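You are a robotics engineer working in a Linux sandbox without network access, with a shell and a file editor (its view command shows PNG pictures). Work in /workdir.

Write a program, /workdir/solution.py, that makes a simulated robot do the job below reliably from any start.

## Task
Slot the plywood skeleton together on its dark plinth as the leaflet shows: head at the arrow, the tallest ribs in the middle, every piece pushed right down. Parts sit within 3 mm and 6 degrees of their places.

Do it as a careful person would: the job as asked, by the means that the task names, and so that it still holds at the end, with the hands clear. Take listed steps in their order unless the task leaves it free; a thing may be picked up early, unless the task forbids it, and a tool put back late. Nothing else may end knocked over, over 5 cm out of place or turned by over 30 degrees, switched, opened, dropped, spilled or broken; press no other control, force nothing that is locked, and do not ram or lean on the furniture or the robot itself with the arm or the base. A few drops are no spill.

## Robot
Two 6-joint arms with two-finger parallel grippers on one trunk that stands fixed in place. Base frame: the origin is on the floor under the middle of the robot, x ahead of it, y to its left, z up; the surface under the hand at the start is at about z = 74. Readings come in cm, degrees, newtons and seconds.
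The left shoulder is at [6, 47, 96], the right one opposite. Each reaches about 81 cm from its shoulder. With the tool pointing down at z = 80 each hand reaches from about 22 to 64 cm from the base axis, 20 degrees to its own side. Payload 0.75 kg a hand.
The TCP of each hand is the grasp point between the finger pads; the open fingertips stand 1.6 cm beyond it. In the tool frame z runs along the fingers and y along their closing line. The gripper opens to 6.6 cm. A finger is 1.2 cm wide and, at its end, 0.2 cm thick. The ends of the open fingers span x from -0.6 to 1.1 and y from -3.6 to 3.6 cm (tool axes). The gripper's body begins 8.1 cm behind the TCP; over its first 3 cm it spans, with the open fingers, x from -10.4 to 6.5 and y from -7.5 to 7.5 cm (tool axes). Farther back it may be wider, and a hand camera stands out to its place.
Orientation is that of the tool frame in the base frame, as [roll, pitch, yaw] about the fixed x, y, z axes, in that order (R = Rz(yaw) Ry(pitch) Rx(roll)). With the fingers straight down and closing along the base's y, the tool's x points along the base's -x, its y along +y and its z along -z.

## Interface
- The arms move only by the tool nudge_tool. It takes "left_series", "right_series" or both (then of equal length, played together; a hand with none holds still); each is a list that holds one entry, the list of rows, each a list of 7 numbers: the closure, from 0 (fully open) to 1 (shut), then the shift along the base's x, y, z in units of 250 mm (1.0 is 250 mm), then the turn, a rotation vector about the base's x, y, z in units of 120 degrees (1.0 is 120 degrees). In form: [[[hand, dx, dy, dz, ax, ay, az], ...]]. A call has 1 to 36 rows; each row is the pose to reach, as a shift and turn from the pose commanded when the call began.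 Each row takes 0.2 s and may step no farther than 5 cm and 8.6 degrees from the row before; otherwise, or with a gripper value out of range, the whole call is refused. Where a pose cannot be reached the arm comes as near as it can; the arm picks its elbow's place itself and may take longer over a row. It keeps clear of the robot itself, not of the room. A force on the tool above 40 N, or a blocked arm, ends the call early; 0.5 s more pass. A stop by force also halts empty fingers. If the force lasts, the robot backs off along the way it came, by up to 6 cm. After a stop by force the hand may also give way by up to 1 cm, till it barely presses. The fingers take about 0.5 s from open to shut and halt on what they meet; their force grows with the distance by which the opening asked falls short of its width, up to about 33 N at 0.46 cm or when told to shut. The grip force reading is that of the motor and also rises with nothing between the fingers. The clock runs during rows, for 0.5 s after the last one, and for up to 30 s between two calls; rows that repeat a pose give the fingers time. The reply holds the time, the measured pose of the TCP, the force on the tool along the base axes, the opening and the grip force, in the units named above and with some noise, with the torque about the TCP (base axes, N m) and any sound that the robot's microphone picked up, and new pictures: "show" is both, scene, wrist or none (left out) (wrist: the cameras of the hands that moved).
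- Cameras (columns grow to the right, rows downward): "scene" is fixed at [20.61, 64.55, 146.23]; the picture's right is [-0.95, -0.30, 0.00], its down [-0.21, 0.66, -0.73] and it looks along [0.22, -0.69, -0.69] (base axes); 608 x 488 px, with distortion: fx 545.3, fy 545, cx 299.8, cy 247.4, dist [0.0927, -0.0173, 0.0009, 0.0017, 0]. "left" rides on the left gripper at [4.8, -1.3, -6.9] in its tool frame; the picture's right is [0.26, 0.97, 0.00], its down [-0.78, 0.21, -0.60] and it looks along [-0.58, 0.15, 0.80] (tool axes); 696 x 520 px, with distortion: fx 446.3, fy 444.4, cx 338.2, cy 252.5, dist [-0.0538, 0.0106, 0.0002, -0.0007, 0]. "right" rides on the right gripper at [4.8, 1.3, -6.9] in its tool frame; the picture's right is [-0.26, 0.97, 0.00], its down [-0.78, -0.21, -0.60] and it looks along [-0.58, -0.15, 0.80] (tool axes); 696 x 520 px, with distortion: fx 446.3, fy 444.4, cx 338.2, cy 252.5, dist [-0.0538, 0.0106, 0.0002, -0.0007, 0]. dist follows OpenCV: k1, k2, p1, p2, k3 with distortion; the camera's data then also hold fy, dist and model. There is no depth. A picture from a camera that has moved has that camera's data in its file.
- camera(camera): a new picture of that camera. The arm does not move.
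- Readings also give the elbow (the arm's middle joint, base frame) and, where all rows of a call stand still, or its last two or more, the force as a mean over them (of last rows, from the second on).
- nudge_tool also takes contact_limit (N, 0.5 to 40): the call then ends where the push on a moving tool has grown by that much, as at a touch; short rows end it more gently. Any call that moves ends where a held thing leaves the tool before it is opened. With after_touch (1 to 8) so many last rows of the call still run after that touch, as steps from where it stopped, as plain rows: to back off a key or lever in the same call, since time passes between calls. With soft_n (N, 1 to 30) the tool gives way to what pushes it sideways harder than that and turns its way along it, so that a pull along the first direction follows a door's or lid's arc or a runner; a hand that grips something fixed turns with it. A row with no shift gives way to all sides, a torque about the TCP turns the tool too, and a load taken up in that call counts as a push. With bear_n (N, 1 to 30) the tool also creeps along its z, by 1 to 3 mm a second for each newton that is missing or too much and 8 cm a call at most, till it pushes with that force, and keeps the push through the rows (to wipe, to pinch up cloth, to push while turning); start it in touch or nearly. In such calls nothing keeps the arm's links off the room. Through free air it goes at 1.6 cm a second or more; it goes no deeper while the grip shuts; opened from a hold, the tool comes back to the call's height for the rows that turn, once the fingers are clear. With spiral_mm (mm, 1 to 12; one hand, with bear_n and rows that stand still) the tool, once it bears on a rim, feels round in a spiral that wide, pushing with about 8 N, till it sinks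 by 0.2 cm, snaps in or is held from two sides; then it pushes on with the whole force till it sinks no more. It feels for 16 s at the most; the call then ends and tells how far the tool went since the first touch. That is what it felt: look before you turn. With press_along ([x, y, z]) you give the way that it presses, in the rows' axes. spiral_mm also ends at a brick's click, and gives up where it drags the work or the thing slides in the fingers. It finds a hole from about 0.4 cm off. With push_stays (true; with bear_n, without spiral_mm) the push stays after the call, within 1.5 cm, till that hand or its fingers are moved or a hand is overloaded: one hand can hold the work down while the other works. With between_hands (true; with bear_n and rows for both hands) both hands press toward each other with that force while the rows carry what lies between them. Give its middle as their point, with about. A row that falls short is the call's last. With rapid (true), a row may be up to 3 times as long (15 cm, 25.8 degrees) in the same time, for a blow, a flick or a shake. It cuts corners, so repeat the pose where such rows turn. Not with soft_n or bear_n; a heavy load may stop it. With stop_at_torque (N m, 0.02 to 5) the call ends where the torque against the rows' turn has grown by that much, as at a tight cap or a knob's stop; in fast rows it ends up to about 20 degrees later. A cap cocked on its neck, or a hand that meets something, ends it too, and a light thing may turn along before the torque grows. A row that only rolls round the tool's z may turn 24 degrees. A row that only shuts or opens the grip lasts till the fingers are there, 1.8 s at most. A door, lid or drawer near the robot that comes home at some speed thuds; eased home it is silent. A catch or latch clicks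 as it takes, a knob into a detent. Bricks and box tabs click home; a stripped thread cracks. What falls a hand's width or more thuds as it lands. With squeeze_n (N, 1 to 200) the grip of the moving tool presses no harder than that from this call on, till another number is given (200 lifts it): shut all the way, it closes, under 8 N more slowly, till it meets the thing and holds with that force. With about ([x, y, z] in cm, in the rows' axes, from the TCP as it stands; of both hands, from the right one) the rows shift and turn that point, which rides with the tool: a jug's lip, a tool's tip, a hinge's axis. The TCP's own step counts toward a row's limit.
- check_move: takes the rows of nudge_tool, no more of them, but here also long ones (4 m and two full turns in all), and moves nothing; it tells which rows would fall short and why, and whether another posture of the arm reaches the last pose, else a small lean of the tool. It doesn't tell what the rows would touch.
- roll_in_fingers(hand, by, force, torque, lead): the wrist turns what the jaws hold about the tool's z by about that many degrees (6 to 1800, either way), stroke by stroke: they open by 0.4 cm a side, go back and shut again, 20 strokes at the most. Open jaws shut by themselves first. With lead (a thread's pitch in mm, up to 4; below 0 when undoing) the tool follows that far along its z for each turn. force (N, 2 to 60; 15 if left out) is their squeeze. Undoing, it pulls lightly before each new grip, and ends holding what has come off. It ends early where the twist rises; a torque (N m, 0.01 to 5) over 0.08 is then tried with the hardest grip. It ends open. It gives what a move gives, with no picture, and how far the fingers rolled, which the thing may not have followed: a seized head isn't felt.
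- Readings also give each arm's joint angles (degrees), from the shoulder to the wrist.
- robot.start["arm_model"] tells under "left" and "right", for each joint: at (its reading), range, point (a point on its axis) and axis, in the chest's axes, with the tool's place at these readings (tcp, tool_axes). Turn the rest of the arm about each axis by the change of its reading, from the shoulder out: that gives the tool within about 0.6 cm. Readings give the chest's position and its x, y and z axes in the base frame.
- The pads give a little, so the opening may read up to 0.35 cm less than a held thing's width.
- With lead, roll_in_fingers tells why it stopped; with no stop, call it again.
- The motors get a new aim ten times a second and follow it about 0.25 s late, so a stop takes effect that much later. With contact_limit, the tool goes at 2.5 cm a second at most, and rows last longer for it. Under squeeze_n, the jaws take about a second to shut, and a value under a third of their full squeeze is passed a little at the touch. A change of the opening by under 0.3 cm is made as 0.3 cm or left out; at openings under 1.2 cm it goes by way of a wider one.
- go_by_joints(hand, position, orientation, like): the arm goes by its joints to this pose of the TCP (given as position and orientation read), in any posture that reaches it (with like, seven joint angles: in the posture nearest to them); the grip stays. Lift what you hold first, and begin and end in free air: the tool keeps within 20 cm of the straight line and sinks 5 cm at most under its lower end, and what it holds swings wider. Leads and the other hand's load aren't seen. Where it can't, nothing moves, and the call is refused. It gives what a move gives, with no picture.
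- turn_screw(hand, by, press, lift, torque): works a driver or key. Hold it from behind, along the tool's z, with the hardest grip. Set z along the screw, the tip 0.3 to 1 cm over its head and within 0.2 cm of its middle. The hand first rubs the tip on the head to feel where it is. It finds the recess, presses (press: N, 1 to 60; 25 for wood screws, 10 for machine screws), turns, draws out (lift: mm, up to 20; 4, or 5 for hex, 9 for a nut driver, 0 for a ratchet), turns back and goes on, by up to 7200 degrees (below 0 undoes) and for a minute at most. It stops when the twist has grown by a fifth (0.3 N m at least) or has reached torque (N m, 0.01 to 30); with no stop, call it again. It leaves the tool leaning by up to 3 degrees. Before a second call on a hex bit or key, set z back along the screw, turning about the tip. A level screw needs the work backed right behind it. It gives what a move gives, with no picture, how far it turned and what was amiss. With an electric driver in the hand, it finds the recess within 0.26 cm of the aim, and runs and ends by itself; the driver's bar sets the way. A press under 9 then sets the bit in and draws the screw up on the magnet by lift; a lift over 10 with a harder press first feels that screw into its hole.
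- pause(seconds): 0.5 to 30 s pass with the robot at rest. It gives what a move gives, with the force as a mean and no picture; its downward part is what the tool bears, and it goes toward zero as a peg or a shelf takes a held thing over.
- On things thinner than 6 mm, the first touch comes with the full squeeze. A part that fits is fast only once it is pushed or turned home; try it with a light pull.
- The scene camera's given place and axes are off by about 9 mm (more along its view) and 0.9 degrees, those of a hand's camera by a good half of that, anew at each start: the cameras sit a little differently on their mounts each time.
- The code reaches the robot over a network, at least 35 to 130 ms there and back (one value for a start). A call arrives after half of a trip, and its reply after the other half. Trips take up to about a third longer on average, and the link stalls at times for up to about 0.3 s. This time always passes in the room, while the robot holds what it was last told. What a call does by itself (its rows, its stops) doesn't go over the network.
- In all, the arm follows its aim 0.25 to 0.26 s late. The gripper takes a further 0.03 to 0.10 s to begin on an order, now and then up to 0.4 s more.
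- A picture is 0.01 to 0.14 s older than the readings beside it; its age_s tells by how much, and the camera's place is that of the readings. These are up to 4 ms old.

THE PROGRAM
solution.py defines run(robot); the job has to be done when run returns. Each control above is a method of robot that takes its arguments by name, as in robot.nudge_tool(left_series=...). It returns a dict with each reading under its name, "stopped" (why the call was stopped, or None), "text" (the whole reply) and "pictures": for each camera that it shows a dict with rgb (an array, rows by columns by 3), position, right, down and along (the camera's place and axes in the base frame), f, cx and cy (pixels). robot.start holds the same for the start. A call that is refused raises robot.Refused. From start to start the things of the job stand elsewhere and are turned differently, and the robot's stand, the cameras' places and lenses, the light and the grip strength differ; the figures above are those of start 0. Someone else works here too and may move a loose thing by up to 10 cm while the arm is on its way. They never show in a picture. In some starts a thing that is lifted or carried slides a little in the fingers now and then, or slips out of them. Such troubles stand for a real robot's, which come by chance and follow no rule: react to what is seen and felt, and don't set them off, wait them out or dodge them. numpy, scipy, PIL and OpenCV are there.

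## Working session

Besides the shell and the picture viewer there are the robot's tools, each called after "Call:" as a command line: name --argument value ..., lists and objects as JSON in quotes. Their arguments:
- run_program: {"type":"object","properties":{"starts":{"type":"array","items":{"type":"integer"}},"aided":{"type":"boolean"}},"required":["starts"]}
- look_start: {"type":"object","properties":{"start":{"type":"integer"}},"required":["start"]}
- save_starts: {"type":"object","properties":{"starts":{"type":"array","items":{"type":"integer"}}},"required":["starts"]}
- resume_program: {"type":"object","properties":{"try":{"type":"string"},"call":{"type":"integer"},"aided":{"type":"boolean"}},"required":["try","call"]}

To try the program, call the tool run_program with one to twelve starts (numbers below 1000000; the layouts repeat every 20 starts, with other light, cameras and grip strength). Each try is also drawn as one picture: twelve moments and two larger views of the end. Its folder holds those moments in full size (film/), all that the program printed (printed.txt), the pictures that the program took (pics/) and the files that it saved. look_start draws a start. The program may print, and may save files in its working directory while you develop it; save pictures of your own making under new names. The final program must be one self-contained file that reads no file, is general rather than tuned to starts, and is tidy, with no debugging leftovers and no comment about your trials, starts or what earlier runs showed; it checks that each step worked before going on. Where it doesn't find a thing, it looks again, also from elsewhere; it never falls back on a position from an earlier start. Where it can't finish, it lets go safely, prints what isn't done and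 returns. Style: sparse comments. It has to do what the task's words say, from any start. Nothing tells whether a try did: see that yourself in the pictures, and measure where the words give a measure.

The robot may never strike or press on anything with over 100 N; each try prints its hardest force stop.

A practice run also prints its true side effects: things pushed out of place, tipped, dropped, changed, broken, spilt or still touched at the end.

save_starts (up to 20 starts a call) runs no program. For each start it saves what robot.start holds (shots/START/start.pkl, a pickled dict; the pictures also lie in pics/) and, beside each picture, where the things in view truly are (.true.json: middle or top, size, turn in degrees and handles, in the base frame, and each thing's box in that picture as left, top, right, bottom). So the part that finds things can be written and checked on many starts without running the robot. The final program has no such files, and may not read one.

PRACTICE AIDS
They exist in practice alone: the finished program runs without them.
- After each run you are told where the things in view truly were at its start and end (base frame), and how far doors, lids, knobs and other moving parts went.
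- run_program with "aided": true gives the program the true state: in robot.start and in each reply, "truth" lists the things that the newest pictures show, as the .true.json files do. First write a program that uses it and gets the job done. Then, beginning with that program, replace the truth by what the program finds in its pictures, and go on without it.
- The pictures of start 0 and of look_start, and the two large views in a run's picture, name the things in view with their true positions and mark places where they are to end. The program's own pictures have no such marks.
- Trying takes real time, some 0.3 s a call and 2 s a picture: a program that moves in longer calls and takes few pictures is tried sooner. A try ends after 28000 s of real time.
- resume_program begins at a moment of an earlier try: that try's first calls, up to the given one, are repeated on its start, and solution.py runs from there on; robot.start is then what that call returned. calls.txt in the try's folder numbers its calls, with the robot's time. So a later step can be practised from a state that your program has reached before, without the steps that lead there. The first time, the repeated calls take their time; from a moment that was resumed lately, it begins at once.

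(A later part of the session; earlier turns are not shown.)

```bash
cd /workdir; cat src/f_find.py
```

```text
# ---------------------------------------------------------------- finding things

CELL = 0.4
GRID_X, GRID_Y = np.arange(14, 82, CELL), np.arange(-60, 60, CELL)
CORNER = np.array([GRID_X[0], GRID_Y[0], 0])
ON_TABLE = np.array([1, 1, 0.01, 0.03, 0.03, 3.0])
IN_GROOVE = np.array([0.35, 0.04, 0.01, 1.2, 0.2, 0.6])
NUDGED = np.array([0.15, 0.15, 0.005, 0.02, 0.02, 0.7])
SEATED = np.array([0.06, 0.06, 0.15, 1.5, 1.2, 1.5])
FALLEN = np.array([0.25, 0.3, 0.25, 5, 4, 5])


def recalled(world, views):
    """Yields the views, each with the arms as they stood when it was taken."""
    now = world.reply
    try:
        for view in views:
            world.read(view.reply)
            yield view
    finally:
        world.read(now)


def mosaic(world, views, colours, height):
    """How much each spot at that height above the table shows one of the colours."""
    total, count = 0.4 * 0.05, 0.05
    for view in recalled(world, views):
        shade = np.max([view.colours[colour] for colour in colours], 0)
        value, seen = view.plan(shade, inv(world.table.pose()) @ view.arm.camera.pose(), GRID_X[:, None], GRID_Y, height)
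        total, count = total + value * seen, count + seen
    return (total / count).astype(np.float32)


def best_places(layers, count, yaws):
    """Matches layers of (map, [(polygon, weight)]) at all places; gives scores with poses on the table."""
    reach = int(max(norm(polygon, axis=1).max() for _, areas in layers for polygon, _ in areas) / CELL) + 1
    scores = []
    for yaw in yaws:
        score = 0
        for shade, areas in layers:
            kernel = np.zeros((2 * reach + 1,) * 2, np.float32)
            for polygon, weight in areas:
                mask = np.zeros(kernel.shape, np.uint8)
                corners = (np.array(polygon) @ rot((0, 0, yaw))[:2, :2].T / CELL + reach)[:, ::-1]
                cv2.fillPoly(mask, [np.round(corners * 16).astype(np.int32)], 1, shift=4)
                kernel += mask * np.float32(weight / mask.sum())
            score = score + cv2.filter2D(shade, -1, kernel, borderType=cv2.BORDER_CONSTANT)
        scores.append(score)
    scores, places = np.array(scores), []
    for _ in range(count):
        k, i, j = np.unravel_index(scores.argmax(), scores.shape)
        places.append((scores[k, i, j], shift(GRID_X[i], GRID_Y[j]) @ turn(z=yaws[k])))
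        scores[abs((yaws - yaws[k] + 180) % 360 - 180) < 25, max(i - 6, 0):i + 7, max(j - 6, 0):j + 7] = -9
    return places


def framed(width, depth, rim=1.0):
    """A filled rectangle that counts for a match, in a frame that counts against it."""
    sides = [(rectangle(k * (width + rim + 0.4) / 2, 0, rim, depth), -0.2) for k in (1, -1)]
    sides += [(rectangle(0, k * (depth + rim + 0.4) / 2, width, rim), -0.2) for k in (1, -1)]
    return [(rectangle(0, 0, width - 0.4, depth - 0.4), 1)] + sides


def plinth_places(world, views):
    yaws = np.arange(0, 360, 4)
    layers = [(mosaic(world, views, ['brown'], 1.4), framed(22.4, 10.8)),
              (mosaic(world, views, ['white'], 1.4), [(rectangle(-4.2, -4, 6.4, 1.6), 0.5)])]
    return best_places(layers, 2, yaws)


def rack_places(world, views, body):
    shade = mosaic(world, views, ['grey', 'wood'], body.shape.top)
    grid = np.stack(np.broadcast_arrays(GRID_X[:, None], GRID_Y, 0), -1)
    shade[GRID_X < 20] = 0
    for other in world.known():
        if other.name == 'rack':
            shade[(abs(apply(inv(other.local()), grid)) < (other.shape.length / 2, other.shape.width / 2, 9)).all(2)] = 0
    return best_places([(shade, framed(body.shape.length, body.shape.width))], 6, np.arange(-90, 90, 3))


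def leaflet_places(world, views):
    areas = [(rectangle(2, 0, 3.6, 41), 1), (rectangle(-2, 0, 3.6, 41), -1)]
    areas += [(rectangle(1, y, 2, 3), -0.2) for y in (-23, 23)]
    return best_places([(mosaic(world, views, ['white'], 0), areas)], 2, np.arange(-60, 61, 3))


def holder_places(world, views):
    def stripe(x0, x1, weight):
        return [(rectangle((x0 + x1) / 2, y, x1 - x0, 0.5), weight * w) for y, w in ((0, 1), (2.5, -0.25), (-2.5, -0.25))]

    upper = stripe(-15, 10, 1) + stripe(13, 18, -0.2) + stripe(-20, -16.5, -0.2)
    lower = stripe(8, 16, 0.4) + stripe(-18, -13, -0.2)
    layers = [(mosaic(world, views, ['wood'], z), areas) for z, areas in ((3.8, upper), (1.5, lower))]
    return best_places(layers, 4, np.arange(0, 360, 3))


def shown(view, shape, T):
    """A measure of how much of the shape is in the picture."""
    u = view.pixels(apply(inv(view.arm.camera.pose()) @ T, shape.points))
    return np.mean(view.inside(u) & view.at(view.free, u)) * np.ptp(u, axis=0).max() ** 0.3


def confirm(world, views, body, places, fitted, sigma=1.0, least=0.55):
    """Puts the body at that one of the places where its edges fit best."""
    def fit(place):
        body.attach(world.table, place, ON_TABLE * (sigma, sigma, 1, 1, 1, sigma))
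        return sum(share or 0 for view in recalled(world, views) for share in world.observe(view, fitted).values())

    before, best, every = world.snapshot(), (least, None), views
    for _, place in places:
        if any(other.parent is world.table and other is not body and other.shape.colour != 'wood' and
               other.shape.distance(apply(inv(other.local()) @ place, [(0, 0, 1)]), 2) < 2 for other in world.bodies):
            continue
        views = best_views(world, every, fitted[0].shape, world.table.pose() @ place @ fitted[0].offset(body), 3)
        score = fit(place) / len(views)
        if score > best[0]:
            best = score, world.snapshot()
        world.restore(before)
    if best[1]:
        world.restore(best[1])
    return bool(best[1])


def best_views(world, views, shape, T, count):
    ranks = [shown(view, shape, T) for view in recalled(world, views)]
    return [views[i] for i in np.argsort(ranks)[::-1][:count]]


def refit(world, views, bodies):
    """Fits the bodies in all the views; gives those that do not fit where they should show."""
    shares = [world.observe(view, bodies) for view in recalled(world, views)]
    return [body for body in bodies if np.mean([s[body] for s in shares if s[body] is not None] or 1) < 0.3]


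def still_there(world, views, body):
    if body.parent:
        body.loosen(NUDGED * 2)
    return bool(body.parent) and not refit(world, best_views(world, views, body.shape, body.pose(), 4), [body])


def weigh(world, views, part):
    """Fits the piece; gives how many of its edge points show and how many are missing."""
    counts = np.zeros(2)
    for view in recalled(world, views):
        world.observe(view, [part], 0.4)
        counts += world.evidence(view, part, part.shape)
    return counts


def find_at(world, views, part, base, poses, sigma):
    """Puts the piece on the base at that one of the poses where its edges fit best, if they fit anywhere."""
    before, best = world.snapshot(), (25, None)
    for T in poses:
        part.attach(base, inv(base.pose()) @ T, sigma, shift(z=part.shape.height / 2))
        near = best_views(world, views, part.shape, T, 6)
        if weigh(world, near, part) @ (1, -0.5) > 0:
            best = max(best, (weigh(world, near, part) @ (1, -2), world.snapshot()), key=lambda item: item[0])
        world.restore(before)
    if best[1]:
        world.restore(best[1])
    return bool(best[1])


def stray_wood(world, views):
    """For each cell of the space over the table: toward 1 if it shows wood that nothing known explains, -1 if empty."""
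    cells = np.stack(np.meshgrid(GRID_X, GRID_Y, np.arange(0, 18, CELL), indexing='ij'), -1)
    scene, full, empty = world.known(), *np.zeros((2, *cells.shape[:3]))
    explains = np.array([body.shape.colour in ('wood', 'white') for body in scene] + [False] * 7, np.uint8)
    for view in recalled(world, views):
        world.draw(view, scene)
        fresh = 1 - cv2.dilate(explains[view.item], np.ones((7, 7)))
        to_camera = inv(view.arm.camera.pose()) @ world.table.pose()
        for i, slab in enumerate(cells):
            C = apply(to_camera, slab)
            u = view.pixels(C)
            shows = view.inside(u) & view.at(view.free, u) & (C[..., 2] > 3)
            shows &= view.at(view.near, u) * (C[..., 2] - 0.4) < 1
            wood = view.at(view.colours['wood'], u)
            full[i] += shows * wood * view.at(fresh, u)
            empty[i] += shows * (1 - wood) * 2
    return (full - empty) / (full + empty + 1)


def stray_poses(wood, cells, shape):
    """The poses near these cells at which the piece fills wooden ones best and has none round it."""
    random, outline = np.random.default_rng(0), np.float32(shape.outline)
    spots = random.uniform(outline.min(0) - 1.5, outline.max(0) + 1.5, (3000, 2))
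    depth = np.array([cv2.pointPolygonTest(outline, tuple(spot), True) for spot in spots])
    inner, outer = (np.insert(spots[chosen][:70], 1, 0, 1) for chosen in (depth > 0.1, abs(depth + 0.7) < 0.3))
    outer[::3] = inner[::3] + (0, 1.6, 0) * random.choice((1, -1), (24, 1))
    middle = inner.mean(0)
    spots = np.r_[inner, outer] - middle

    def score(R, t):
        P = spots @ np.swapaxes(R, -1, -2) + t[..., None, :]
        values = map_coordinates(wood, np.moveaxis(P - CORNER, -1, 0) / CELL, order=1, cval=-1)
        return values[..., :70].mean(-1) - np.maximum(values[..., 70:], -0.5).mean(-1)

    def best(R, t, count, alike):
        chosen, order = [], np.argsort(-score(R, t))
        while len(order) and len(chosen) < count:
            chosen.append(i := order[0])
            order = order[(norm(t[order] - t[i], axis=1) > 2) | (norm(R[order] - R[i], axis=(1, 2)) > alike)]
        return R[chosen], t[chosen]

    angles = random.uniform(-180, 180, (30000, 3))
    angles[:10000, 1] = 90 * np.sign(angles[:10000, 1])
    R = Rotation.from_euler('yxz', angles, True).as_matrix()
    R, t = best(R, random.choice(cells, len(R)) - np.einsum('nij,nj->ni', R, random.choice(spots[:70], len(R))), 60, 0.9)
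    for width in np.geomspace(0.5, 0.04, 16):
        steps = random.standard_normal((2, len(R), 80, 3)) * width * (np.arange(80) > 0)[:, None]
        turns = Rotation.from_rotvec(steps[0].reshape(-1, 3) / spots.std() / 3).as_matrix().reshape(-1, 80, 3, 3)
        R, t = turns @ R[:, None], t[:, None] + steps[1]
        chosen = range(len(R)), score(R, t).argmax(1)
        R, t = R[chosen], t[chosen]
    return [pose(p, M) @ pose(-middle) for M, p in zip(*best(R, t, 8, 0.4))]


def find_stray(world, views, part, near):
    """Tries a fallen piece in each clump of unexplained wood, in the order of their distance from a point."""
    wood = stray_wood(world, views)
    labels = label(wood > 0.45)[0]
    clumps = [np.argwhere(labels == k) * CELL + CORNER for k in np.flatnonzero(np.bincount(labels.ravel()) > 20)[1:]]
    for cells in sorted(clumps, key=lambda cells: norm(cells.mean(0) - near))[:8]:
        poses = [world.table.pose() @ T for T in stray_poses(wood, cells, part.shape)]
        if find_at(world, views, part, world.table, poses, FALLEN):
            return True
    return False


def name_parts(world, views, racks, parts):
    """Matches the pieces to the outlines that stand in the racks' grooves."""
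    x, z = np.meshgrid(np.arange(-5, 5, 0.2), np.arange(1.3, 13, 0.2))
    grooves = [(rack, shift(0, y, rack.shape.floor)) for rack in racks for y in rack.shape.grooves]
    wood = [[] for _ in grooves]
    for view in recalled(world, views):
        for found, (rack, local) in zip(wood, grooves):
            value, seen = view.plan(view.colours['wood'], inv(rack.pose() @ local) @ view.arm.camera.pose(), x, 0, z)
            found.append(np.where(seen, value, 0.8))
    wood = [np.sort(found, 0)[:2].mean(0) - 0.5 for found in wood]

    def mask(name, way, along):
        corners = (SHAPES[name].outline * (way, 1) + (along + 5, -1.3)) / 0.2
        return cv2.fillPoly(np.zeros(x.shape, np.uint8), [np.round(corners * 16).astype(np.int32)], 1, shift=4)

    def stand(part, g, s):
        (rack, local), (way, along) = grooves[g], stands[s]
        part.attach(rack, local @ shift(along) @ turn(z=180 * (way < 0)), IN_GROOVE)

    names = np.array([part.name for part in parts])
    stands = [(way, along) for way in (1, -1) for along in np.arange(-2.4, 2.5, 0.2)]
    scores = {name: np.einsum('gij,sij->gs', wood, [mask(name, *stand) for stand in stands]) for name in sorted(set(names))}
    table = np.array([scores[name].max(1) for name in names])
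    tenants = {g: parts[k] for g, k in zip(*linear_sum_assignment(-table.T))}
    for g, part in tenants.items():
        stand(part, g, scores[part.name][g].argmax())
    refit(world, views, list(tenants.values()))

    # The outlines overlap, so the likelier names are then weighed by their edges.
    before, votes, ways = world.snapshot(), np.full(table.shape, -999.0), {}
    for g, part in tenants.items():
        best = best_views(world, views, part.shape, part.pose(), 5)
        for name in (name for name in scores if name == part.name or scores[name][g].max() > table[:, g].max() - 60):
            part.shape = SHAPES[name]
            halves = np.arange(len(stands)).reshape(2, -1)[:1 + (name not in SYMMETRIC)]
            for s in (half[scores[name][g, half].argmax()] for half in halves):
                stand(part, g, s)
                ways[name, g] = max(ways.get((name, g), (-999, 0)), (weigh(world, best, part) @ (1, -1), s))
                votes[names == name, g] = ways[name, g][0]
                world.restore(before)
        part.shape = SHAPES[part.name]
    for part in parts:
        part.parent = None
    for g, k in zip(*linear_sum_assignment(-np.maximum(votes, 0).T)):
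        if votes[k, g] > 0:
            stand(parts[k], g, ways[names[k], g][1])
    refit(world, views, [part for part in parts if part.parent])
    return votes, table


def face_arrow(world, views, body):
    """Turns the plinth round if its white arrow shows at the other end."""
    inner = np.array([[4, 1, 1], [2, 2, 2], [1, 3, 2], [1, 2, 3]]) @ np.array(ARROW) / 6
    contrast = 0
    for view in recalled(world, views):
        camera = inv(body.pose()) @ view.arm.camera.pose()
        for way in (1, -1):
            white, seen = view.plan(view.colours['white'], camera, *(way * inner.T), 1.4)
            contrast += way * (white * seen).sum()
    if contrast < 0:
        body.attach(world.table, body.local() @ turn(z=180), ON_TABLE * 0.3)
    return abs(contrast) > 1.5


def find_plinth(world, views, body):
    """Finds the plinth in one view, then brings the others into line with it, which calibrates the arms."""
    found = [(plinth_places(world, [view]), view) for view in views]
    before, best = world.snapshot(), (0.5, None)
    for places, first in sorted(found, key=lambda item: -item[0][0][0])[:4]:
        if confirm(world, [first], body, places, [body], 3, 0.85):
            shares = {}
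            for least in (0.88, 0.88, 0.7):
                rest = [view for view in best_views(world, views, body.shape, body.pose(), None) if not shares.get(view)]
                shares.update({view: world.observe(view, [body], least)[body] for view in recalled(world, rest)})
            score = min(np.mean([share for view, share in shares.items() if share is not None and view.arm is arm] or 0)
                        for arm in {view.arm for view in views})
            best = max(best, (score, world.snapshot()), key=lambda item: item[0])
        world.restore(before)
        if best[0] > 0.85:
            break
    if best[1]:
        world.restore(best[1])
    return bool(best[1]) and face_arrow(world, views, body)


def find_rack(world, views, body):
    """Finds a rack, and then how far it extends."""
    body.shape = rack(7)
    if not confirm(world, views, body, rack_places(world, views, body), [body]):
        return False
    options = [(rack(count), shift(y=3.6 * k)) for count, ks in ((7, (-1, 0, 1)), (8, (-1.5, -0.5, 0.5, 1.5))) for k in ks]
    scores = np.zeros(len(options))
    for view in recalled(world, views):
        if world.observe(view, [body])[body]:
            scores += [world.evidence(view, body, *option) @ (1, -1) for option in options]
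    body.shape, local = options[scores.argmax()]
    body.attach(world.table, body.local() @ local, ON_TABLE * 0.2)
    return True
```

```bash
cd /workdir; cat src/g_room.py src/h_plan.py
```

```text
# ---------------------------------------------------------------- ways through the room

class Room:
    """What an arm has to keep clear of."""

    def __init__(self, arm, without=(), alone=False, moved=()):
        world, other = arm.world, arm.world.other(arm)
        poses = {body: body.pose() for body in world.known() if body.parent is not arm and body not in without}
        poses.update(moved)
        things = [(body.shape, T) for body, T in poses.items()] + [(TRUNK, np.eye(4))]
        self.things = [(shape, inv(T)) for shape, T in things]
        corners = [apply(T, np.vstack([face for face, _ in shape.faces])) for shape, T in things]
        self.boxes = np.array([(c.min(0), c.max(0)) for c in corners]).reshape(-1, 2, 3)
        self.floor = world.table.pose()[2, 3]
        self.top = max([self.floor + 13] + [c[:, 2].max() for c, (s, _) in zip(corners, things) if s.colour == 'wood'])
        self.arm, self.others = arm, []
        if not alone:
            self.avoid(other, [other.q])

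    def avoid(self, other, postures, thickness=2.5, cloud=None):
        cloud = other.cloud() if cloud is None else cloud
        hands = np.vstack([apply(other.hand(q)[0], cloud) for q in postures])
        links = np.vstack([other.links(q) for q in postures])
        self.others = [(cKDTree(hands), thickness), (cKDTree(links), 4.5 + thickness)]

    def apart(self, q):
        """How far the arm's links keep from the other arm, and its wrist from the robot's chest."""
        links = self.arm.links(q)
        return min([links[-1, 0] - 2] + [tree.query(links)[0].min() - thickness - 4.5 for tree, thickness in self.others])

    def admits(self, T, spare=0):
        """Whether the arm reaches the pose with its links clear of the other arm."""
        return (q := self.arm.reach(T)) is not None and self.apart(q) > spare

    def clearance(self, points, within=4.0):
        least = min(within, points[:, 2].min() - self.floor)
        near = ((self.boxes[:, 0] < points.max(0) + least) & (self.boxes[:, 1] > points.min(0) - least)).all(1)
        for i in np.flatnonzero(near):
            low, high = self.boxes[i]
            close = points[((points > low - max(least, 0)) & (points < high + max(least, 0))).all(1)]
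            if len(close):
                least = min(least, self.things[i][0].distance(apply(self.things[i][1], close), max(least, 0.01)))
        for tree, thickness in self.others:
            least = min(least, tree.query(points[::2], distance_upper_bound=within + thickness)[0].min() - thickness)
        return least


def within_reach(arm, T, allowed=0.0):
    """The pose, drawn toward the shoulder if it lies too far out."""
    way = apply(T, WRIST) - arm.pivots[1]
    far = np.sqrt(max(max(LONGEST - 1.5, allowed) ** 2 - way[2] ** 2, 100))
    return pose(way * (1, 1, 0) * min(far / norm(way[:2]) - 1, 0)) @ T


def climb(arm, room, cloud, q, start):
    """The least room on a way up from q, and its postures. It sets out by steps of `start` and swerves for room."""
    def step(x, y):
        way = shift(x, y) @ pose(start if len(postures) < 4 else (0, 0, 2.5))
        after = arm.solve(within_reach(arm, way @ T, arm.stretch(T)), postures[-1])[0]
        free = [room.clearance(apply(arm.hand(q)[0], cloud), 2.4) for q in ((postures[-1] + after) / 2, after)]
        return min(free[0] + 0.2 * free[1], 1.2 * free[1]) - 0.1 * np.hypot(x, y), min(free), after

    postures, least = [q], 2.4
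    while apply(T := arm.hand(postures[-1])[0], cloud)[:, 2].min() < room.top + 7 and len(postures) < 12 and least > -0.3:
        steps = [step(0, 0)]
        steps += [step(x, y) for x, y in ((0.7, 0), (-0.7, 0), (0, 0.7), (0, -0.7)) if steps[0][1] < 2.3]
        _, free, after = max(steps, key=lambda item: item[0])
        postures, least = postures + [after], min(least, free)
    return least, postures


def way_up(arm, room, cloud, q):
    """The climb from q, aslant if there is no room straight up, and how low the hand reaches in each posture."""
    climbs = [climb(arm, room, cloud, q, (0, 0, 2.5))]
    if climbs[0][0] < min(0.8, room.clearance(apply(arm.hand(q)[0], cloud))):
        climbs += [climb(arm, room, cloud, q, rot((0, 0, yaw)) @ (2, 0, 1.3)) for yaw in range(0, 360, 30)]
    postures = max(climbs, key=lambda item: item[0])[1]
    return postures, np.array([apply(arm.hand(q)[0], cloud)[:, 2].min() for q in postures])


def routes(arm, end, room, cloud):
    """Lists of postures from here to the end, the better ones first. A load is carried as low as may be."""
    distance = norm(offset(arm.pose(), arm.hand(end)[0]) * (1, 1, 0.3, 0.2, 0.2, 0.2))
    if distance < 10:
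        yield [arm.q, end]
    climbs, random = [way_up(arm, room, cloud, q) for q in (arm.q, end)], np.random.default_rng(0)

    def up_to(level):
        return [postures[:1 + (bottoms < level).sum()] for postures, bottoms in climbs]

    low = np.arange(max(bottoms[0] for _, bottoms in climbs) - 0.5, room.top + 7, 2.5)
    for level in [*low[:9 * bool(arm.load())], room.top + 2, room.top + 6, *low]:
        out, back = up_to(level)
        yield out + back[::-1]
    for _ in range(40):
        ends, aside = up_to(room.top + random.uniform(-8, 8)), pose(random.normal((-6, 8 * arm.sign, 2), (7, 7, 3)))
        middle = [arm.solve(within_reach(arm, aside @ arm.hand(way[-1])[0]), way[-1])[0] for way in ends]
        yield ends[0] + middle + ends[1][::-1]


def paced(arm, corners, room, cloud, margins, wanted):
    """Rows of joint angles through the corners, shorter where things are near; None if the way is not free."""
    marks = np.array([apply(arm.hand(q)[0], box((0, 6), (0, 6), (0, -20))) for q in corners])
    lengths = np.maximum(norm(np.diff(marks, axis=0), axis=2).max(1), abs(np.diff(corners, axis=0)).max(1) / 2.2)
    along = np.r_[0, np.cumsum(lengths + 1e-6)]
    path, s, step = [], 0, 0.8
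    while s < along[-1]:
        s = min(s + step, along[-1])
        path.append(np.array([np.interp(s, along, angles) for angles in np.transpose(corners)]))
        free = min(room.clearance(apply(arm.hand(path[-1])[0], cloud)), room.apart(path[-1]))
        if free < min(wanted, margins[0] - 0.25 + 0.1 * s, margins[1] - 0.25 + 0.1 * (along[-1] - s)):
            return None
        step = min(np.clip(free, 0.8, 3.4), step + 0.7, 0.8 + 0.4 * (along[-1] - s))
    return path


def free_way(arm, goal, thickness=2.5):
    end, other = arm.reach(goal, 0.3), arm.world.other(arm)
    if end is None:
        raise Trouble(f'the {arm.side} arm cannot reach there')
    room, cloud = Room(arm, alone=True), arm.cloud()
    room.avoid(other, [other.q], thickness)
    margins = [min(room.clearance(apply(T, cloud)), room.apart(q)) for T, q in ((arm.pose(), arm.q), (goal, end))]
    for wanted, give in ((1.8, 0), (0.65, 0.3)):
        for corners in routes(arm, end, room, cloud):
            if path := paced(arm, corners, room, cloud, np.subtract(margins, give), wanted):
                return path


def travel(arm, goal):
    if not (path := free_way(arm, goal) or free_way(arm, goal, 1.3)):
        raise Trouble(f'the {arm.side} arm finds no free way')
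    arm.learn_aim(arm.glide(path))


def first_free(arm, poses, room, cloud, wanted):
    for T in (T if arm.stretch(T) < LONGEST + 2.5 and arm.reach(T) is not None else within_reach(arm, T) for T in poses):
        if room.clearance(apply(T, cloud)) > wanted and arm.reach(T) is not None:
            return T
    raise Trouble(f'the {arm.side} arm finds no room there')


def park(arm):
    """Sends the arm off to the side; the other one goes first if it bars the way."""
    def rest(mover):
        return hand_at((30, 34 * mover.sign, 103), -25 * mover.sign, 5)

    for mover in (arm, arm.world.other(arm)):
        if min(arm.miss(rest(arm)), mover.miss(rest(mover))) > 3 and (path := free_way(mover, rest(mover))):
            mover.glide(path)
    if arm.miss(rest(arm)) > 3:
        travel(arm, rest(arm))


def make_way(arm, poses):
    """Sends the other arm off if it stands near the way through these poses."""
    room, cloud = Room(arm, arm.world.bodies), arm.cloud()
    postures = [arm.q] + [arm.solve(within_reach(arm, raised(T, h)), arm.home)[0] for T in poses for h in (10, 0)]
    passed = [q for a, b in zip(postures, postures[1:]) for q in np.linspace(a, b, 5)[1:]]
    if min(min(room.clearance(apply(arm.hand(q)[0], cloud), 2), room.apart(q)) for q in passed) < 2:
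        park(arm.world.other(arm))


def looking_at(arm, point, yaw, dip, distance):
    """The hand's pose that shows the point a little below the open fingers."""
    camera = pose(point) @ turn(z=yaw) @ turn(y=90 + dip) @ shift(z=-distance) @ turn(y=-7) @ turn(z=90)
    return camera @ inv(arm.camera.local())


def vantages(arm, frame, subjects, keep_off=(), unlike=()):
    """Free poses from which the camera measures the subjects at the frame, above all along its y; the best first.

    The other hand is to pass the poses `keep_off`, and is taken to stand at the first of them.
    """
    world, other, point = arm.world, arm.world.other(arm), frame[:3, 3]
    room, cloud, scene = Room(arm), arm.cloud(), world.known()
    room.avoid(other, [other.q] + [other.solve(T, other.q)[0] for T in keep_off])
    ground = room.boxes[[shape.colour in ('grey', 'brown', 'wood') for shape, _ in room.things], :, 1]
    way = point - arm.pivots[1]
    ahead, options = np.arctan2(way[1], way[0]) / RAD, []

    def free(T):
        P = apply(T, cloud)
        unknown = (P[:, 1] < ground.min()) | (P[:, 1] > ground.max())
        return P[unknown, 2].min(initial=999) > room.floor + 13 and room.clearance(P, 2.1) > 2 and room.admits(T, 2)

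    for asides, dips in ((range(-60, 61, 20), (28, 42, 58)), (range(-50, 51, 20), (21, 35, 50))):
        for aside, dip in itertools.product(asides, dips) if len(options) < 6 else ():
            poses = (looking_at(arm, point, ahead + aside, dip, distance) for distance in (15, 18, 22, 27, 33, 40))
            options += itertools.islice(filter(free, poses), 1)
    stand = next(iter(keep_off), other.pose())
    poses = [stand @ body.local() if body.parent is other else body.pose() for body in scene]
    items = [(body.shape, T) for body, T in zip(scene, poses)] + other.pieces(stand)
    wooden = np.array([shape.colour == 'wood' for shape, _ in items] + [False] * 4)

    def doubt(T):
        to_camera, view, total = inv(T @ arm.camera.local()), arm.view, 0
        view.render([(shape, to_camera @ M) for shape, M in items + arm.pieces(T)])
        for group in subjects:
            information = np.diag(np.repeat((10.0, 0.2), 3))
            for i in map(scene.index, group):
                P, N, bare = view.samples(items[i][0], to_camera @ poses[i], i, real=False)
                if len(P) >= 20:
                    u, G = view.motion(apply(inv(frame) @ poses[i], P), to_camera @ frame)
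                    G, weight = (G * N[..., None]).sum(1), np.where(wooden[view.at(view.item, u + 2 * N)], 0.2, 1)
                    information += without_swell(G, weight * 4 / max(1, len(P) / 100), bare).T @ G
            total += np.diag(np.linalg.inv(information)) @ (0.4, 1, 0.4, 0.001, 0.001, 0.001)
        eye = inv(to_camera @ frame)[:3, 3]
        edge_on = ramp(abs(eye[1]) / norm(eye), 0.3, 0.12)
        return total * (1 + 2 * edge_on) * 3 ** sum(norm(offset(T, old)[3:]) < 25 for old in unlike)

    return sorted(options, key=doubt)


def take_vantage(arm, poses):
    """Goes to the first of the poses that has a free way, and gives it."""
    for T in poses[:4]:
        if path := free_way(arm, T) or free_way(arm, T, 1.3):
            arm.learn_aim(arm.glide(path))
            arm.open()
            return [T]
    return []


# ---------------------------------------------------------------- places and grips

LEAN = 10


class Place:
    """Where a piece is to sit on a base. It first meets something `lead` above that, near its point `seat`."""

    def __init__(self, name, base, nominal, seat, lead, supports=()):
        self.name, self.base, self.nominal, self.lead, self.supports = name, base, nominal, lead, supports
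        self.seat, self.part = np.array([0, 0, seat]), None
        self.overhangs = bool(supports) and abs(nominal[0, 3]) > 9
        self.play = 2.0 if base.name != 'plinth' else 0.0
        self.slant = (0, 0) if supports else (-0.28, LEAN)

    def pose(self):
        shifts = []
        for support in self.supports:
            joint = apply(inv(support.nominal) @ self.nominal, self.seat) * (1, 0, 1)
            shifts.append(apply(support.part.offset(self.base), joint) - apply(support.nominal, joint))
        return self.base.pose() @ pose(np.mean(shifts or [np.zeros(3)], 0)) @ self.nominal

    def side(self, arm):
        T = self.pose()
        return np.sign(T[:3, 1] @ (arm.pivots[1] - T[:3, 3]))

    def above(self, side, lift, aside=0.0, lean=0.0):
        """The piece's pose on its way in, shifted and leaning toward that side."""
        return self.pose() @ shift(0, side * aside, lift) @ about((0, side * PLY / 2, 0), turn(x=-side * lean))

    def fill(self, part):
        """Takes the piece to sit here. From the backbone on, the skeleton's pieces go with one another."""
        parent = self.supports[0].part if len(self.supports) == 1 else self.base
        along = shift(np.clip(self.error(part)[0], -self.play, self.play))
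        self.part = part.attach(parent, inv(parent.pose()) @ self.pose() @ along, SEATED * 1.5, pose(self.seat))
        for legs in self.supports if len(self.supports) == 2 else ():
            legs.part.attach(part, inv(part.pose()) @ legs.part.pose(), SEATED, shift(z=5.5))

    def vacate(self):
        for body in self.part.family()[::-1]:
            body.attach(self.base, body.offset(self.base), SEATED)
        self.part = None

    def error(self, part):
        return untwist(about(-self.seat, inv(self.pose()) @ part.pose()))

    def takes(self, part):
        error = self.error(part)
        across = np.hypot(max(abs(error[0]) - self.play, 0), error[1])
        return abs(error[2]) < 0.3 and across < 0.35 and abs(error[3:]).max() < 7 + 2 * self.play


def leaflet_steps(base):
    def across(name, x, z, seat, lead, supports=()):
        return Place(name, base, shift(x, 0, z) @ turn(z=90), seat, lead, supports)

    legs = [across('pair of legs', x, 0.5, 0, 0.9) for x in (-9, 9)]
    spine = [Place('backbone', base, shift(z=5), 1, 2.6, legs)]
    ribs = [[across(name, way * x, 4, 3.6, 2.8, spine) for way in (-1, 1)] for name, x in zip(RIBS, (1, 3, 5, 7))]
    tails = [across('tail bone', x, z, 1.5, 2.8, spine) for x, z in ((14, 4.2), (11.6, 5.2))]
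    neck = [across('neck crosspiece', -13.4, 7.2, 1.4, 2.4, spine)]
    skulls = [Place('skull half', base, shift(-13.4, y, 7.6), 1.4, 2.4, neck) for y in (-1.4, 1.4)]
    return [legs, spine, *ribs, tails[:1], tails[1:], neck, skulls]


def free_grooves(part, racks):
    middle = (part.shape.outline[:, 0].max() + part.shape.outline[:, 0].min()) / 2
    places = []
    for rack in racks:
        shape = rack.shape
        taken = [body.local()[1, 3] for body in part.world.bodies if body.parent is rack and body is not part]
        places += [Place(part.name, rack, shift(0, y, shape.floor) @ turn(z=yaw) @ shift(-middle), 0, shape.top - shape.floor)
                   for y in shape.grooves if all(abs(y - other) > 1 for other in taken)
                   for yaw in (0, 180)[:1 + (part.name not in SYMMETRIC)]]
    return sorted(places, key=lambda place: abs(place.pose()[1, 3]))


# Spots to grip, in the piece's plane: x, z, the width across its edges (0: by its faces) and a cost.
SPOTS = {name: [(1.5, 3.6, 0, 0.8), (0, height - 1.3, 0, 1)] +
         [(0, max(height - 3.5, 6.4), 1.42, 0), (0, height - 1.7, 1.35, 0.7)] * (height > 8) for name, height in RIBS.items()}
SPOTS.update({'pair of legs': [(0, 4.2, 0, 0), (1.8, 4.2, 0, 0.6)],
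              'backbone': [(x, 2.05, 0, (x / 6) ** 2) for x in (0, 2, -2, 4, -4, 6, -6)],
              'tail bone': [(0, 3.1, 0, 0), (1.1, 1, 0, 0.8)],
              'neck crosspiece': [(0, 1.4, 5, 3), (1.5, 1.2, 0, 0)],
              'skull half': [(-1.3, 2, 0, 0), (-0.3, 2.7, 0, 0.6), (-2.9, 1.9, 0, 1.5)]})


class Grip:
    """The hand's pose in the piece's frame, and the side from which it comes.

    A leaning hand turns the piece square to its pads.
    """

    def __init__(self, held, width, cost, lean=0, away=(0, 0, 1)):
        self.held, self.local, self.width, self.cost, self.away = held, held @ turn(x=lean), width, cost, np.array(away)
        self.opening, self.release = min(width + 1.3, OPEN), width + 0.65

    def backed(self, distance):
        return pose(self.away * distance) @ self.local


def upright_grips(name):
    leans = range(-25, 26, 5) if name == 'backbone' else (0,)
    for (x, z, width, cost), yaw, tilt, lean in itertools.product(SPOTS[name], (0, 180), range(-40, 61, 5), leans):
        for side in (1, -1) if name in SYMMETRIC and x else (1,):
            held = hand_at((side * x, 0, z), yaw + 90 * (width > 0), tilt)
            yield Grip(held, width or PLY, cost + (tilt / 45) ** 2 + 0.7 * (tilt < 0) + (lean / 7) ** 2, lean)


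class Move:
    """One arm takes a piece with a grip and brings it to a place, perhaps turned round."""

    def __init__(self, arm, part, grip, place, flip, cost):
        self.arm, self.part, self.grip, self.place, self.flip, self.cost = arm, part, grip, place, flip, cost


def best_move(arm, part, start, places, grips, room=None):
    """The cheapest way for the arm to bring the piece to one of the places, from the start pose or from its hand."""
    flips = [np.eye(4)] + [turn(z=180)] * (part.name in SYMMETRIC)
    targets = [(place, flip, [place.pose() @ flip, place.above(place.side(arm), place.lead + 1.2, *place.slant) @ flip])
               for place in places for flip in flips]
    options = []
    for grip in grips:
        first = [start @ grip.backed(h) for h in (0, 2.5) if start is not None]
        far = max(map(arm.stretch, first), default=0)
        grudge = sum(0.3 + 0.7 * (norm(offset(old.grip.held, grip.held) * np.repeat((1, 0.08), 3)) < 1)
                     for old in arm.failed[-5:] if old.part.name == part.name)
        for place, flip, target in targets if far < LONGEST + 2 else ():
            second = [T @ grip.held for T in target]
            stretch = max(far, *map(arm.stretch, second))
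            way = second[0][:3, 3] - arm.pivots[1]
            easy = hand_at(way, np.arctan2(way[1], way[0]) / RAD, 20)
            if stretch < LONGEST + 2:
                twisted = max(norm(offset(easy, T)[3:]) for T in first[:1] + second[:1])
                cost = grip.cost + grudge + ramp(stretch, 54, 62) ** 2 * 1.5 + (twisted / 130) ** 2
                options.append((Move(arm, part, grip, place, flip, cost), first, second))
    empty, best, seen = Room(arm, [part], alone=True), None, {}
    room = room or Room(arm, alone=True, moved={part: start} if start is not None else {})
    for move, first, second in sorted(options, key=lambda option: option[0].cost):
        limit = best.cost if best else 16
        if move.cost > limit:
            break
        if move.grip not in seen:
            cloud = arm.cloud(move.grip.opening, False)
            free = min((room.clearance(apply(T, cloud), 0.6) for T in first), default=0.6)
            seen[move.grip] = free if free > 0.2 and all(room.admits(T) for T in first) else -1
        free = seen[move.grip]
        if free > 0.2:
            cloud = np.vstack([arm.cloud(gap, False) for gap in (move.grip.width, move.grip.release)])
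            free = min(free, *(empty.clearance(apply(T, cloud), 0.6) for T in second))
        move.cost += 2 * (0.6 - free) + 10 * max(0.25 - free, 0)
        if free > -0.15 and move.cost < limit and all(empty.admits(T) for T in second):
            best = move
    return best


def plan(world, parts, places, racks):
    """The moves that bring one of the pieces to one of the places, by way of a free groove if need be."""
    def direct(part, start):
        moves = (best_move(arm, part, start, places, upright_grips(part.name)) for arm in world.arms)
        return [move for move in moves if move]

    plans = [[move] for part in parts for move in direct(part, part.pose())]
    for part in parts if min([moves[0].cost for moves in plans], default=9) > 2.8 else ():
        for groove in free_grooves(part, racks)[:6]:
            for last in direct(part, groove.pose()):
                first = best_move(world.other(last.arm), part, part.pose(), [groove], upright_grips(part.name))
                plans += [[first, last]] if first else []
    if not plans:
        raise Trouble(f'no arm can bring the {places[0].name} to its place')
    return min(plans, key=lambda moves: sum(move.cost + 1 for move in moves))
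```

```bash
cd /workdir; cat src/i_job.py src/j_job.py
```

```text
# ---------------------------------------------------------------- taking and fitting pieces

TIPPED = np.array([0.01, 0.01, 0.01, 0.3, 1.2, 0.3])


def see(arm, base, part, doubt, frame=np.eye(4)):
    """Takes a picture and fits the base with what stands on it, and then the piece, more loosely if need be."""
    world, view = arm.world, arm.world.look(arm)
    bodies = [body for body in base.family() if body is not part] + [part]
    for body in bodies:
        body.loosen(NUDGED * 0.05 if body is base else SEATED * 0.1)
    shares = world.observe(view, bodies)
    for factor in (1, 3):
        if shares[part] == 0:
            before = world.snapshot()
            part.loosen(doubt * factor, frame)
            shares.update(world.observe(view, [part], 0.65))
            if not shares[part]:
                world.restore(before)
    return shares


def pick(move):
    arm, part, grip, base = move.arm, move.part, move.grip, move.part.root()

    def hand(distance):
        return part.pose() @ grip.backed(distance)

    make_way(arm, [hand(0)])
    travel(arm, first_free(arm, map(hand, np.arange(4, 30, 1.5)), Room(arm), arm.cloud(OPEN), 2))
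    arm.open()
    base.loosen(NUDGED)
    part.loosen(IN_GROOVE * (0.3, 1, 1, 1, 1, 1))
    shares = see(arm, base, part, SEATED * 1.5)
    if not (shares[base] or shares[part]) or shares[part] == 0:
        raise Trouble(f'the {part.name} is not where it was')
    arm.jaws(grip.opening)
    travel(arm, hand(2.5))
    arm.settle(hand(2.5), 0.2, tries=2)
    arm.move(hand(0.05), 0.7)
    arm.settle(hand(0), 0.13, tries=3)
    arm.jaws(0)
    if not -0.4 < arm.gap - grip.width < 0.25:
        raise Trouble(f'the fingers did not close on the {part.name}')
    slip = untwist(inv(arm.pose()) @ hand(0)) * (1, 0, 1, 0, 1, 0)
    arm.hold(part, twist(slip) @ inv(grip.held))
    arm.move(raised(arm.pose(), 3.2), 0.6)
    base.loosen(NUDGED)


def lay_down(arm):
    """Lowers the load onto a free spot of the table and lets it go."""
    room, cloud, here = Room(arm), arm.cloud(), arm.pose()
    height = here[2, 3] + room.floor + 0.15 - apply(here, cloud)[:, 2].min()
    room.floor -= 20
    spots = [pose((x, y, height), here[:3, :3]) for x in range(34, 57, 3) for y in range(-24, 25, 3)]
    for T in sorted(spots, key=lambda T: -room.clearance(apply(T, cloud), 8)):
        if room.admits(T) and room.admits(raised(T, 3)):
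            travel(arm, raised(T, 3))
            arm.move(T, 0.5)
            arm.load().parent = None
            return arm.jaws(arm.gap + 2)
    raise Trouble(f'the {arm.side} arm finds no spot to put its load down')


class Fitting:
    """Sets a held piece into its place, while the other hand's camera watches."""

    def __init__(self, move):
        self.move, self.arm, self.part, self.place = move, move.arm, move.part, move.place
        self.world, self.base, self.lead = move.arm.world, move.place.base, move.place.lead
        self.watcher, self.vantages, self.aside, self.caught = self.world.other(self.arm), [], 0.0, None
        self.way, self.slant = self.place.side(self.arm), self.place.slant
        # Held lightly, a blocked piece slides in the fingers rather than jam or tip the skeleton.
        self.light = len(self.place.supports) == 1 and (self.place.overhangs or move.grip.width == PLY)

    def hand(self, lift, aside=0.0, lean=0.0, yaw=0.0):
        """The hand's pose for the piece at that height; once its fork has caught, the hand no longer twists it."""
        T = self.place.above(self.way, lift, aside, lean) @ turn(z=yaw)
        if self.caught is not None:
            T = T @ about(self.place.seat, turn(0, *untwist(inv(self.caught) @ self.part.local())[4:]))
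        return T @ inv(self.part.local())

    def error(self):
        return self.place.error(self.part) * (1, self.way, 1, 1, 1, 1)

    def see(self, arm):
        return see(arm, self.base, self.part, IN_HAND * 2, inv(self.part.local()))

    def look(self, force=1.0):
        """Looks after a touch; gives the piece's shift and turn from its place."""
        self.base.loosen(NUDGED)
        self.part.loosen(IN_HAND * force, inv(self.part.local()))
        self.world.P[self.arm.wander, self.arm.wander] += np.diag(WANDER ** 2)
        for support in self.place.supports:
            support.part.loosen(SEATED, pose(support.seat))
        if self.place.overhangs:
            spine = next(body for body in self.base.family() if body.name == 'backbone')
            spine.loosen(TIPPED, shift(9 * np.sign(self.place.nominal[0, 3]), 0, -4))
        self.see(self.arm)
        for again in range(3):
            if again:
                self.watch([self.arm.pose()])
            if self.see(self.watcher)[self.part]:
                return self.error()
        raise Trouble(f'the {self.part.name} does not show in the fingers')

    def arrive(self):
        poses = [self.hand(self.lead + h, *self.slant) for h in np.arange(1.5, 30)]
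        above = first_free(self.arm, poses, Room(self.arm, alone=True), self.arm.cloud(), 0.9)
        make_way(self.arm, [above])
        travel(self.arm, above)

    def watch(self, poses=()):
        """Brings the other camera to a place that it has not had yet."""
        frame = self.place.pose() @ pose(self.place.seat + (0, 0, min(self.lead, 1)))
        others = [body for body in self.base.family() if body is not self.part]
        self.vantages += take_vantage(self.watcher, vantages(self.watcher, frame, [[self.part], others], poses, self.vantages))
        self.base.loosen(NUDGED)

    def sight(self):
        for _ in range(3):
            self.watch([self.hand(0.8, *self.slant), self.hand(self.lead, *self.slant), self.hand(0)])
            self.see(self.arm)
            shares = self.see(self.watcher)
            if shares.pop(self.part) and np.mean([share for share in shares.values() if share is not None] or 0) > 0.4:
                return
        raise Trouble(f'the {self.part.name} or its place does not show where it should')

    def hover(self):
        arm = self.arm
        if arm.miss(above := self.hand(self.lead + 1.2, *self.slant)) > 1.4:
            travel(arm, above)
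        arm.move(self.hand(self.lead + 0.45, *self.slant))
        self.see(arm)
        self.see(self.watcher)
        goal, seat = self.hand(self.lead + 0.4, *self.slant), apply(self.part.local(), self.place.seat)
        arm.settle(goal, 0.08, seat)
        free = Room(arm, alone=True).clearance(apply(self.hand(0), arm.cloud(loaded=False)))
        if arm.miss(goal, seat) > 0.5 or arm.solve(self.hand(0), arm.q)[1] > 0.1 or free < -0.45:
            raise Trouble(f'the {self.part.name} cannot be held over its place with this grip')

    def lower(self, lift, gain=0.0):
        """Goes to that height over the slot; with a gain, learns how far the arm drifts along the backbone."""
        self.arm.move(self.hand(lift, self.aside), 0.3)
        self.aside = np.clip(self.aside - gain * self.error()[1], -0.35, 0.35)

    def into_slot(self):
        """Lowers the piece until its fork catches, lines the slots up and goes on down."""
        self.caught = self.part.local()
        for _ in range(4):
            self.lower(1.75, 0.25)
            error = self.look(0.4)
            for lift in (1.65, 1.55, 1.5):
                if (norm(error[:2]) > 0.1 or error[2] > 2) and abs(error[4:]).max() < 6:
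                    self.lower(lift, 0.25)
                    error = self.error()
            if norm(error[:2]) > 0.4 or error[2] > 2.1 or abs(error[4:]).max() > 6:
                return False
            if self.light:
                self.arm.jaws(0, 1)
            for lift in (0.75, 0.55, 0.35, 0.15) if self.light else (0.1,):
                self.lower(min(lift, error[2] - 0.05))
                expected, error = self.error()[2], self.look()
                if error[2] < 0.25 or error[2] > max(expected + 0.15, 0.85):
                    break
                self.aside *= error[2] > 0.85
            if not 0.6 < error[2] < 1.3:
                return error[2] < 1
            self.aside -= 0.07 * np.sign(error[1]) * (abs(error[1]) > 0.1)
        return False

    def into_mortise(self):
        """Leans the piece so that its lower edge dips in, slides it to the far wall and wriggles it upright there."""
        def glide(*stations):
            self.arm.follow([self.hand(self.lead - depth, *rest) for depth, *rest in stations])

        glide(*((depth, y, LEAN) for depth, y in ((-0.1, -0.28), (0.15, -0.26), (0.3, -0.1), (0.4, 0.15), (0.45, 0.4))))
        push = 0.4
        while (error := self.look())[1] < -0.07 and error[2] > self.lead - 0.25 and push < 1:
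            push += 0.3
            glide((0.45, push, LEAN))
        if abs(error[0]) > 0.22 + self.place.play or abs(error[1]) > 0.2:
            return False
        wriggle = (0.6, 1.2, 0.8, 0.4, 0, -0.4, -0.8, -1.2, -0.8, -0.4, 0)
        glide(*((0.5, push, lean, yaw) for lean, yaw in zip(np.linspace(9, 3, 11), wriggle)),
              (0.6, push), (0.75, 0.6 * push), (0.9, 0.2 * push))
        return self.look()[2] < self.lead - 0.3

    def let_go(self):
        arm, part, place = self.arm, self.part, self.place
        if not self.light:
            arm.move(self.hand(-0.3), 0.3)
        back = (part.pose() @ self.move.flip)[:3, :3] @ self.move.grip.away
        place.fill(part)
        arm.jaws(self.move.grip.release)
        arm.move(within_reach(arm, pose(3 * back) @ arm.pose(), arm.stretch(arm.pose())), 0.7)
        self.base.loosen(NUDGED)
        for again in range(3):
            if again:
                park(arm)
                self.watch()
                part.loosen(SEATED, pose(place.seat))
            if see(self.watcher, self.base, part, SEATED * 2, pose(place.seat))[part] and place.takes(part):
                return
        place.vacate()
        raise Trouble(f'the {part.name} does not sit in its place')

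    def withdraw(self):
        self.caught = None
        if self.arm.load():
            if len(self.place.supports) == 1:
                self.arm.jaws(0, 1)
            self.arm.move(raised(self.arm.pose(), max(self.lead + 0.5 - self.error()[2], 0.1)), 0.5)
            self.arm.jaws(0)

    def run(self):
        self.arm.hold(self.part, self.part.local() @ self.move.flip)
        self.arrive()
        for attempt in range(3 if self.place.supports else 8):
            if attempt in (0, 1, 2, 5):
                self.sight()
            self.hover()
            try:
                if self.into_slot() if self.place.supports else self.into_mortise():
                    return self.let_go()
            finally:
                self.withdraw()
        raise Trouble(f'the {self.part.name} does not go in')
# ---------------------------------------------------------------- the job

# Places of the left hand for a look over the table, with heading and tilt; the right hand mirrors them.
SURVEY = [((36, 12, 101), -30, -5), ((19, 12, 102), -15, 8), ((19, 32, 102), -15, 8), ((33, 44, 102), -100, 10),
          ((50, 26, 98), -100, 5)]
TRIES = 10


class Job:
    def __init__(self, robot):
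        self.world = world = World(robot)
        self.plinth, self.holder = world.add('plinth', plinth()), world.add('holder', holder())
        self.leaflet = world.add('leaflet', leaflet())
        self.racks = [world.add('rack', rack(7)) for _ in range(2)]
        self.steps = leaflet_steps(self.plinth)
        self.places = [place for step in self.steps for place in step]
        self.parts = [world.add(place.name, SHAPES[place.name]) for place in self.places]
        self.spine = next(part for part in self.parts if part.name == 'backbone')
        self.random = np.random.default_rng(0)
        for arm in world.arms:
            world.look(arm, robot.start['pictures'][arm.side])

    def loose(self):
        return [part for part in self.parts if all(place.part is not part for place in self.places)]

    def due(self):
        """The free places of the leaflet's first unfinished step."""
        return next(filter(None, ([place for place in step if not place.part] for step in self.steps)), [])

    def grooves(self, part):
        return free_grooves(part, [self.holder] if part is self.spine else self.racks)

    def look_from(self, arm, poses, stray):
        views = []
        park(self.world.other(arm))
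        for T in poses if not arm.load() else ():
            T = moved(T, self.random.uniform(-1, 1, 6) * (4, 6, 1, 0, 0, 15) * stray)
            if arm.reach(T) is not None:
                travel(arm, T)
                arm.open()
                views.append(self.world.look(arm))
        return views

    def look_round(self, stray):
        return [view for arm in self.world.arms for view in self.look_from(
            arm, [hand_at((x, y * arm.sign, z), yaw * arm.sign, tilt) for (x, y, z), yaw, tilt in SURVEY], stray)]

    def look_along(self, body, stray):
        T = body.pose()
        arm = min(self.world.arms, key=lambda arm: arm.stretch(T))
        poses = [looking_at(arm, apply(T, (0, end * body.shape.width / 4, 3)), heading(T) + way * 60, 58, 29)
                 for way, end in ((1, 1), (1, -1), (-1, -1), (-1, 1))]
        return self.look_from(arm, poses, stray / 2)

    def take_stock(self, stray):
        """Finds out where everything is."""
        world, loose = self.world, self.loose()
        views = self.look_round(stray)
        for part in loose:
            part.parent = part.parent if part.parent in world.arms else None
        if not (still_there(world, views, self.plinth) or find_plinth(world, views, self.plinth)):
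            raise Trouble('the plinth was not found')
        for body in self.racks:
            body.parent = body.parent if still_there(world, views, body) else None
        if not all(body.parent or find_rack(world, views, body) for body in self.racks):
            raise Trouble('a rack was not found')
        if self.spine in loose and not self.spine.parent:
            self.spine.attach(self.holder, shift(z=self.holder.shape.floor), IN_GROOVE)
            if not confirm(world, views, self.holder, holder_places(world, views), [self.spine]):
                self.spine.parent = None
        if not self.leaflet.parent:
            confirm(world, views, self.leaflet, leaflet_places(world, views), [self.leaflet])
        refit(world, views, [body for body in world.known() if body is not self.leaflet])
        self.check(views)
        self.find_seated(views)
        racked = [part for part in self.loose() if not part.parent and part is not self.spine]
        if racked:
            views += [view for body in self.racks[::-1] for view in self.look_along(body, stray)]
            name_parts(world, views, self.racks, racked)
        for part in self.loose():
            if not part.parent:
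                raise Trouble(f'the {part.name} was not found')

    def find_seated(self, views):
        """Looks for pieces at the places that are due, where one may have been let go."""
        for place in self.due():
            part = next((part for part in self.parts if part.name == place.name and not part.parent), None)
            poses = [raised(place.pose(), lift) for lift in (0, 1)]
            if part and find_at(self.world, views, part, self.plinth, poses, SEATED * 2) and place.takes(part):
                place.fill(part)

    def check(self, views):
        """Gives the places whose pieces do not sit, and vacates those that bear nothing."""
        filled = [place for place in self.places if place.part]
        for place in filled:
            place.part.loosen(SEATED, pose(place.seat))
        gone = refit(self.world, views, self.plinth.family())
        faults = [place for place in filled if place.part in gone or not place.takes(place.part)]
        for place in faults[::-1]:
            if not any(other.part and place in other.supports for other in self.places):
                part = place.part
                place.vacate()
                part.parent = None if part in gone else part.parent
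        return faults

    def put_back(self):
        """Sets what the hands hold into a free groove."""
        for arm in self.world.arms:
            if not arm.load() and not arm.opening:
                arm.jaws(arm.gap + 1)
        for arm in self.world.arms:
            if part := arm.load():
                try:
                    arm.jaws(0)
                    grooves = [groove for groove in self.grooves(part) if self.random.random() < 0.7 or part is self.spine]
                    if move := best_move(arm, part, None, grooves, [Grip(inv(part.local()), arm.gap, 0)]):
                        Fitting(move).run()
                except Trouble as trouble:
                    print(f'Trouble while putting back: {trouble}.')

    def empty_hands(self):
        for _ in range(2):
            self.put_back()
        for arm in self.world.arms:
            if arm.load():
                lay_down(arm)

    def build(self):
        while places := self.due():
            parts = [part for part in self.loose() if part.name == places[0].name]
            for move in plan(self.world, parts, places, self.racks):
                move.arm.failed.append(move)
                pick(move)
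                Fitting(move).run()
                move.arm.failed.remove(move)

    def inspect(self):
        views = []
        for arm in self.world.arms:
            park(self.world.other(arm))
            poses = []
            for x in (-11, 11):
                frame = self.plinth.pose() @ shift(x, 0, 7) @ turn(z=90)
                poses += take_vantage(arm, vantages(arm, frame, [self.plinth.family()], unlike=poses * 2))
                views.append(self.world.look(arm))
        return self.check(views)

    def work(self):
        """Gives what is left undone."""
        for attempt in range(TRIES):
            try:
                self.put_back()
                self.take_stock(attempt > 0)
                self.empty_hands()
                self.build()
                faults = self.inspect()
                if not self.due():
                    return [f'the {place.name} does not sit right' for place in faults]
            except Trouble as trouble:
                print(f'Trouble: {trouble}.')
        return [f'the {place.name} is not in its place' for place in self.places if not place.part] or ['the last check']

    def leave(self):
        for step in (self.empty_hands, *(lambda arm=arm: park(arm) for arm in self.world.arms)):
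            try:
                step()
            except Trouble as trouble:
                print(f'Trouble while leaving: {trouble}.')


def run(robot):
    job = Job(robot)
    undone = job.work()
    job.leave()
    print('Not done: ' + '; '.join(undone) + '.' if undone else 'The skeleton is complete.')
```

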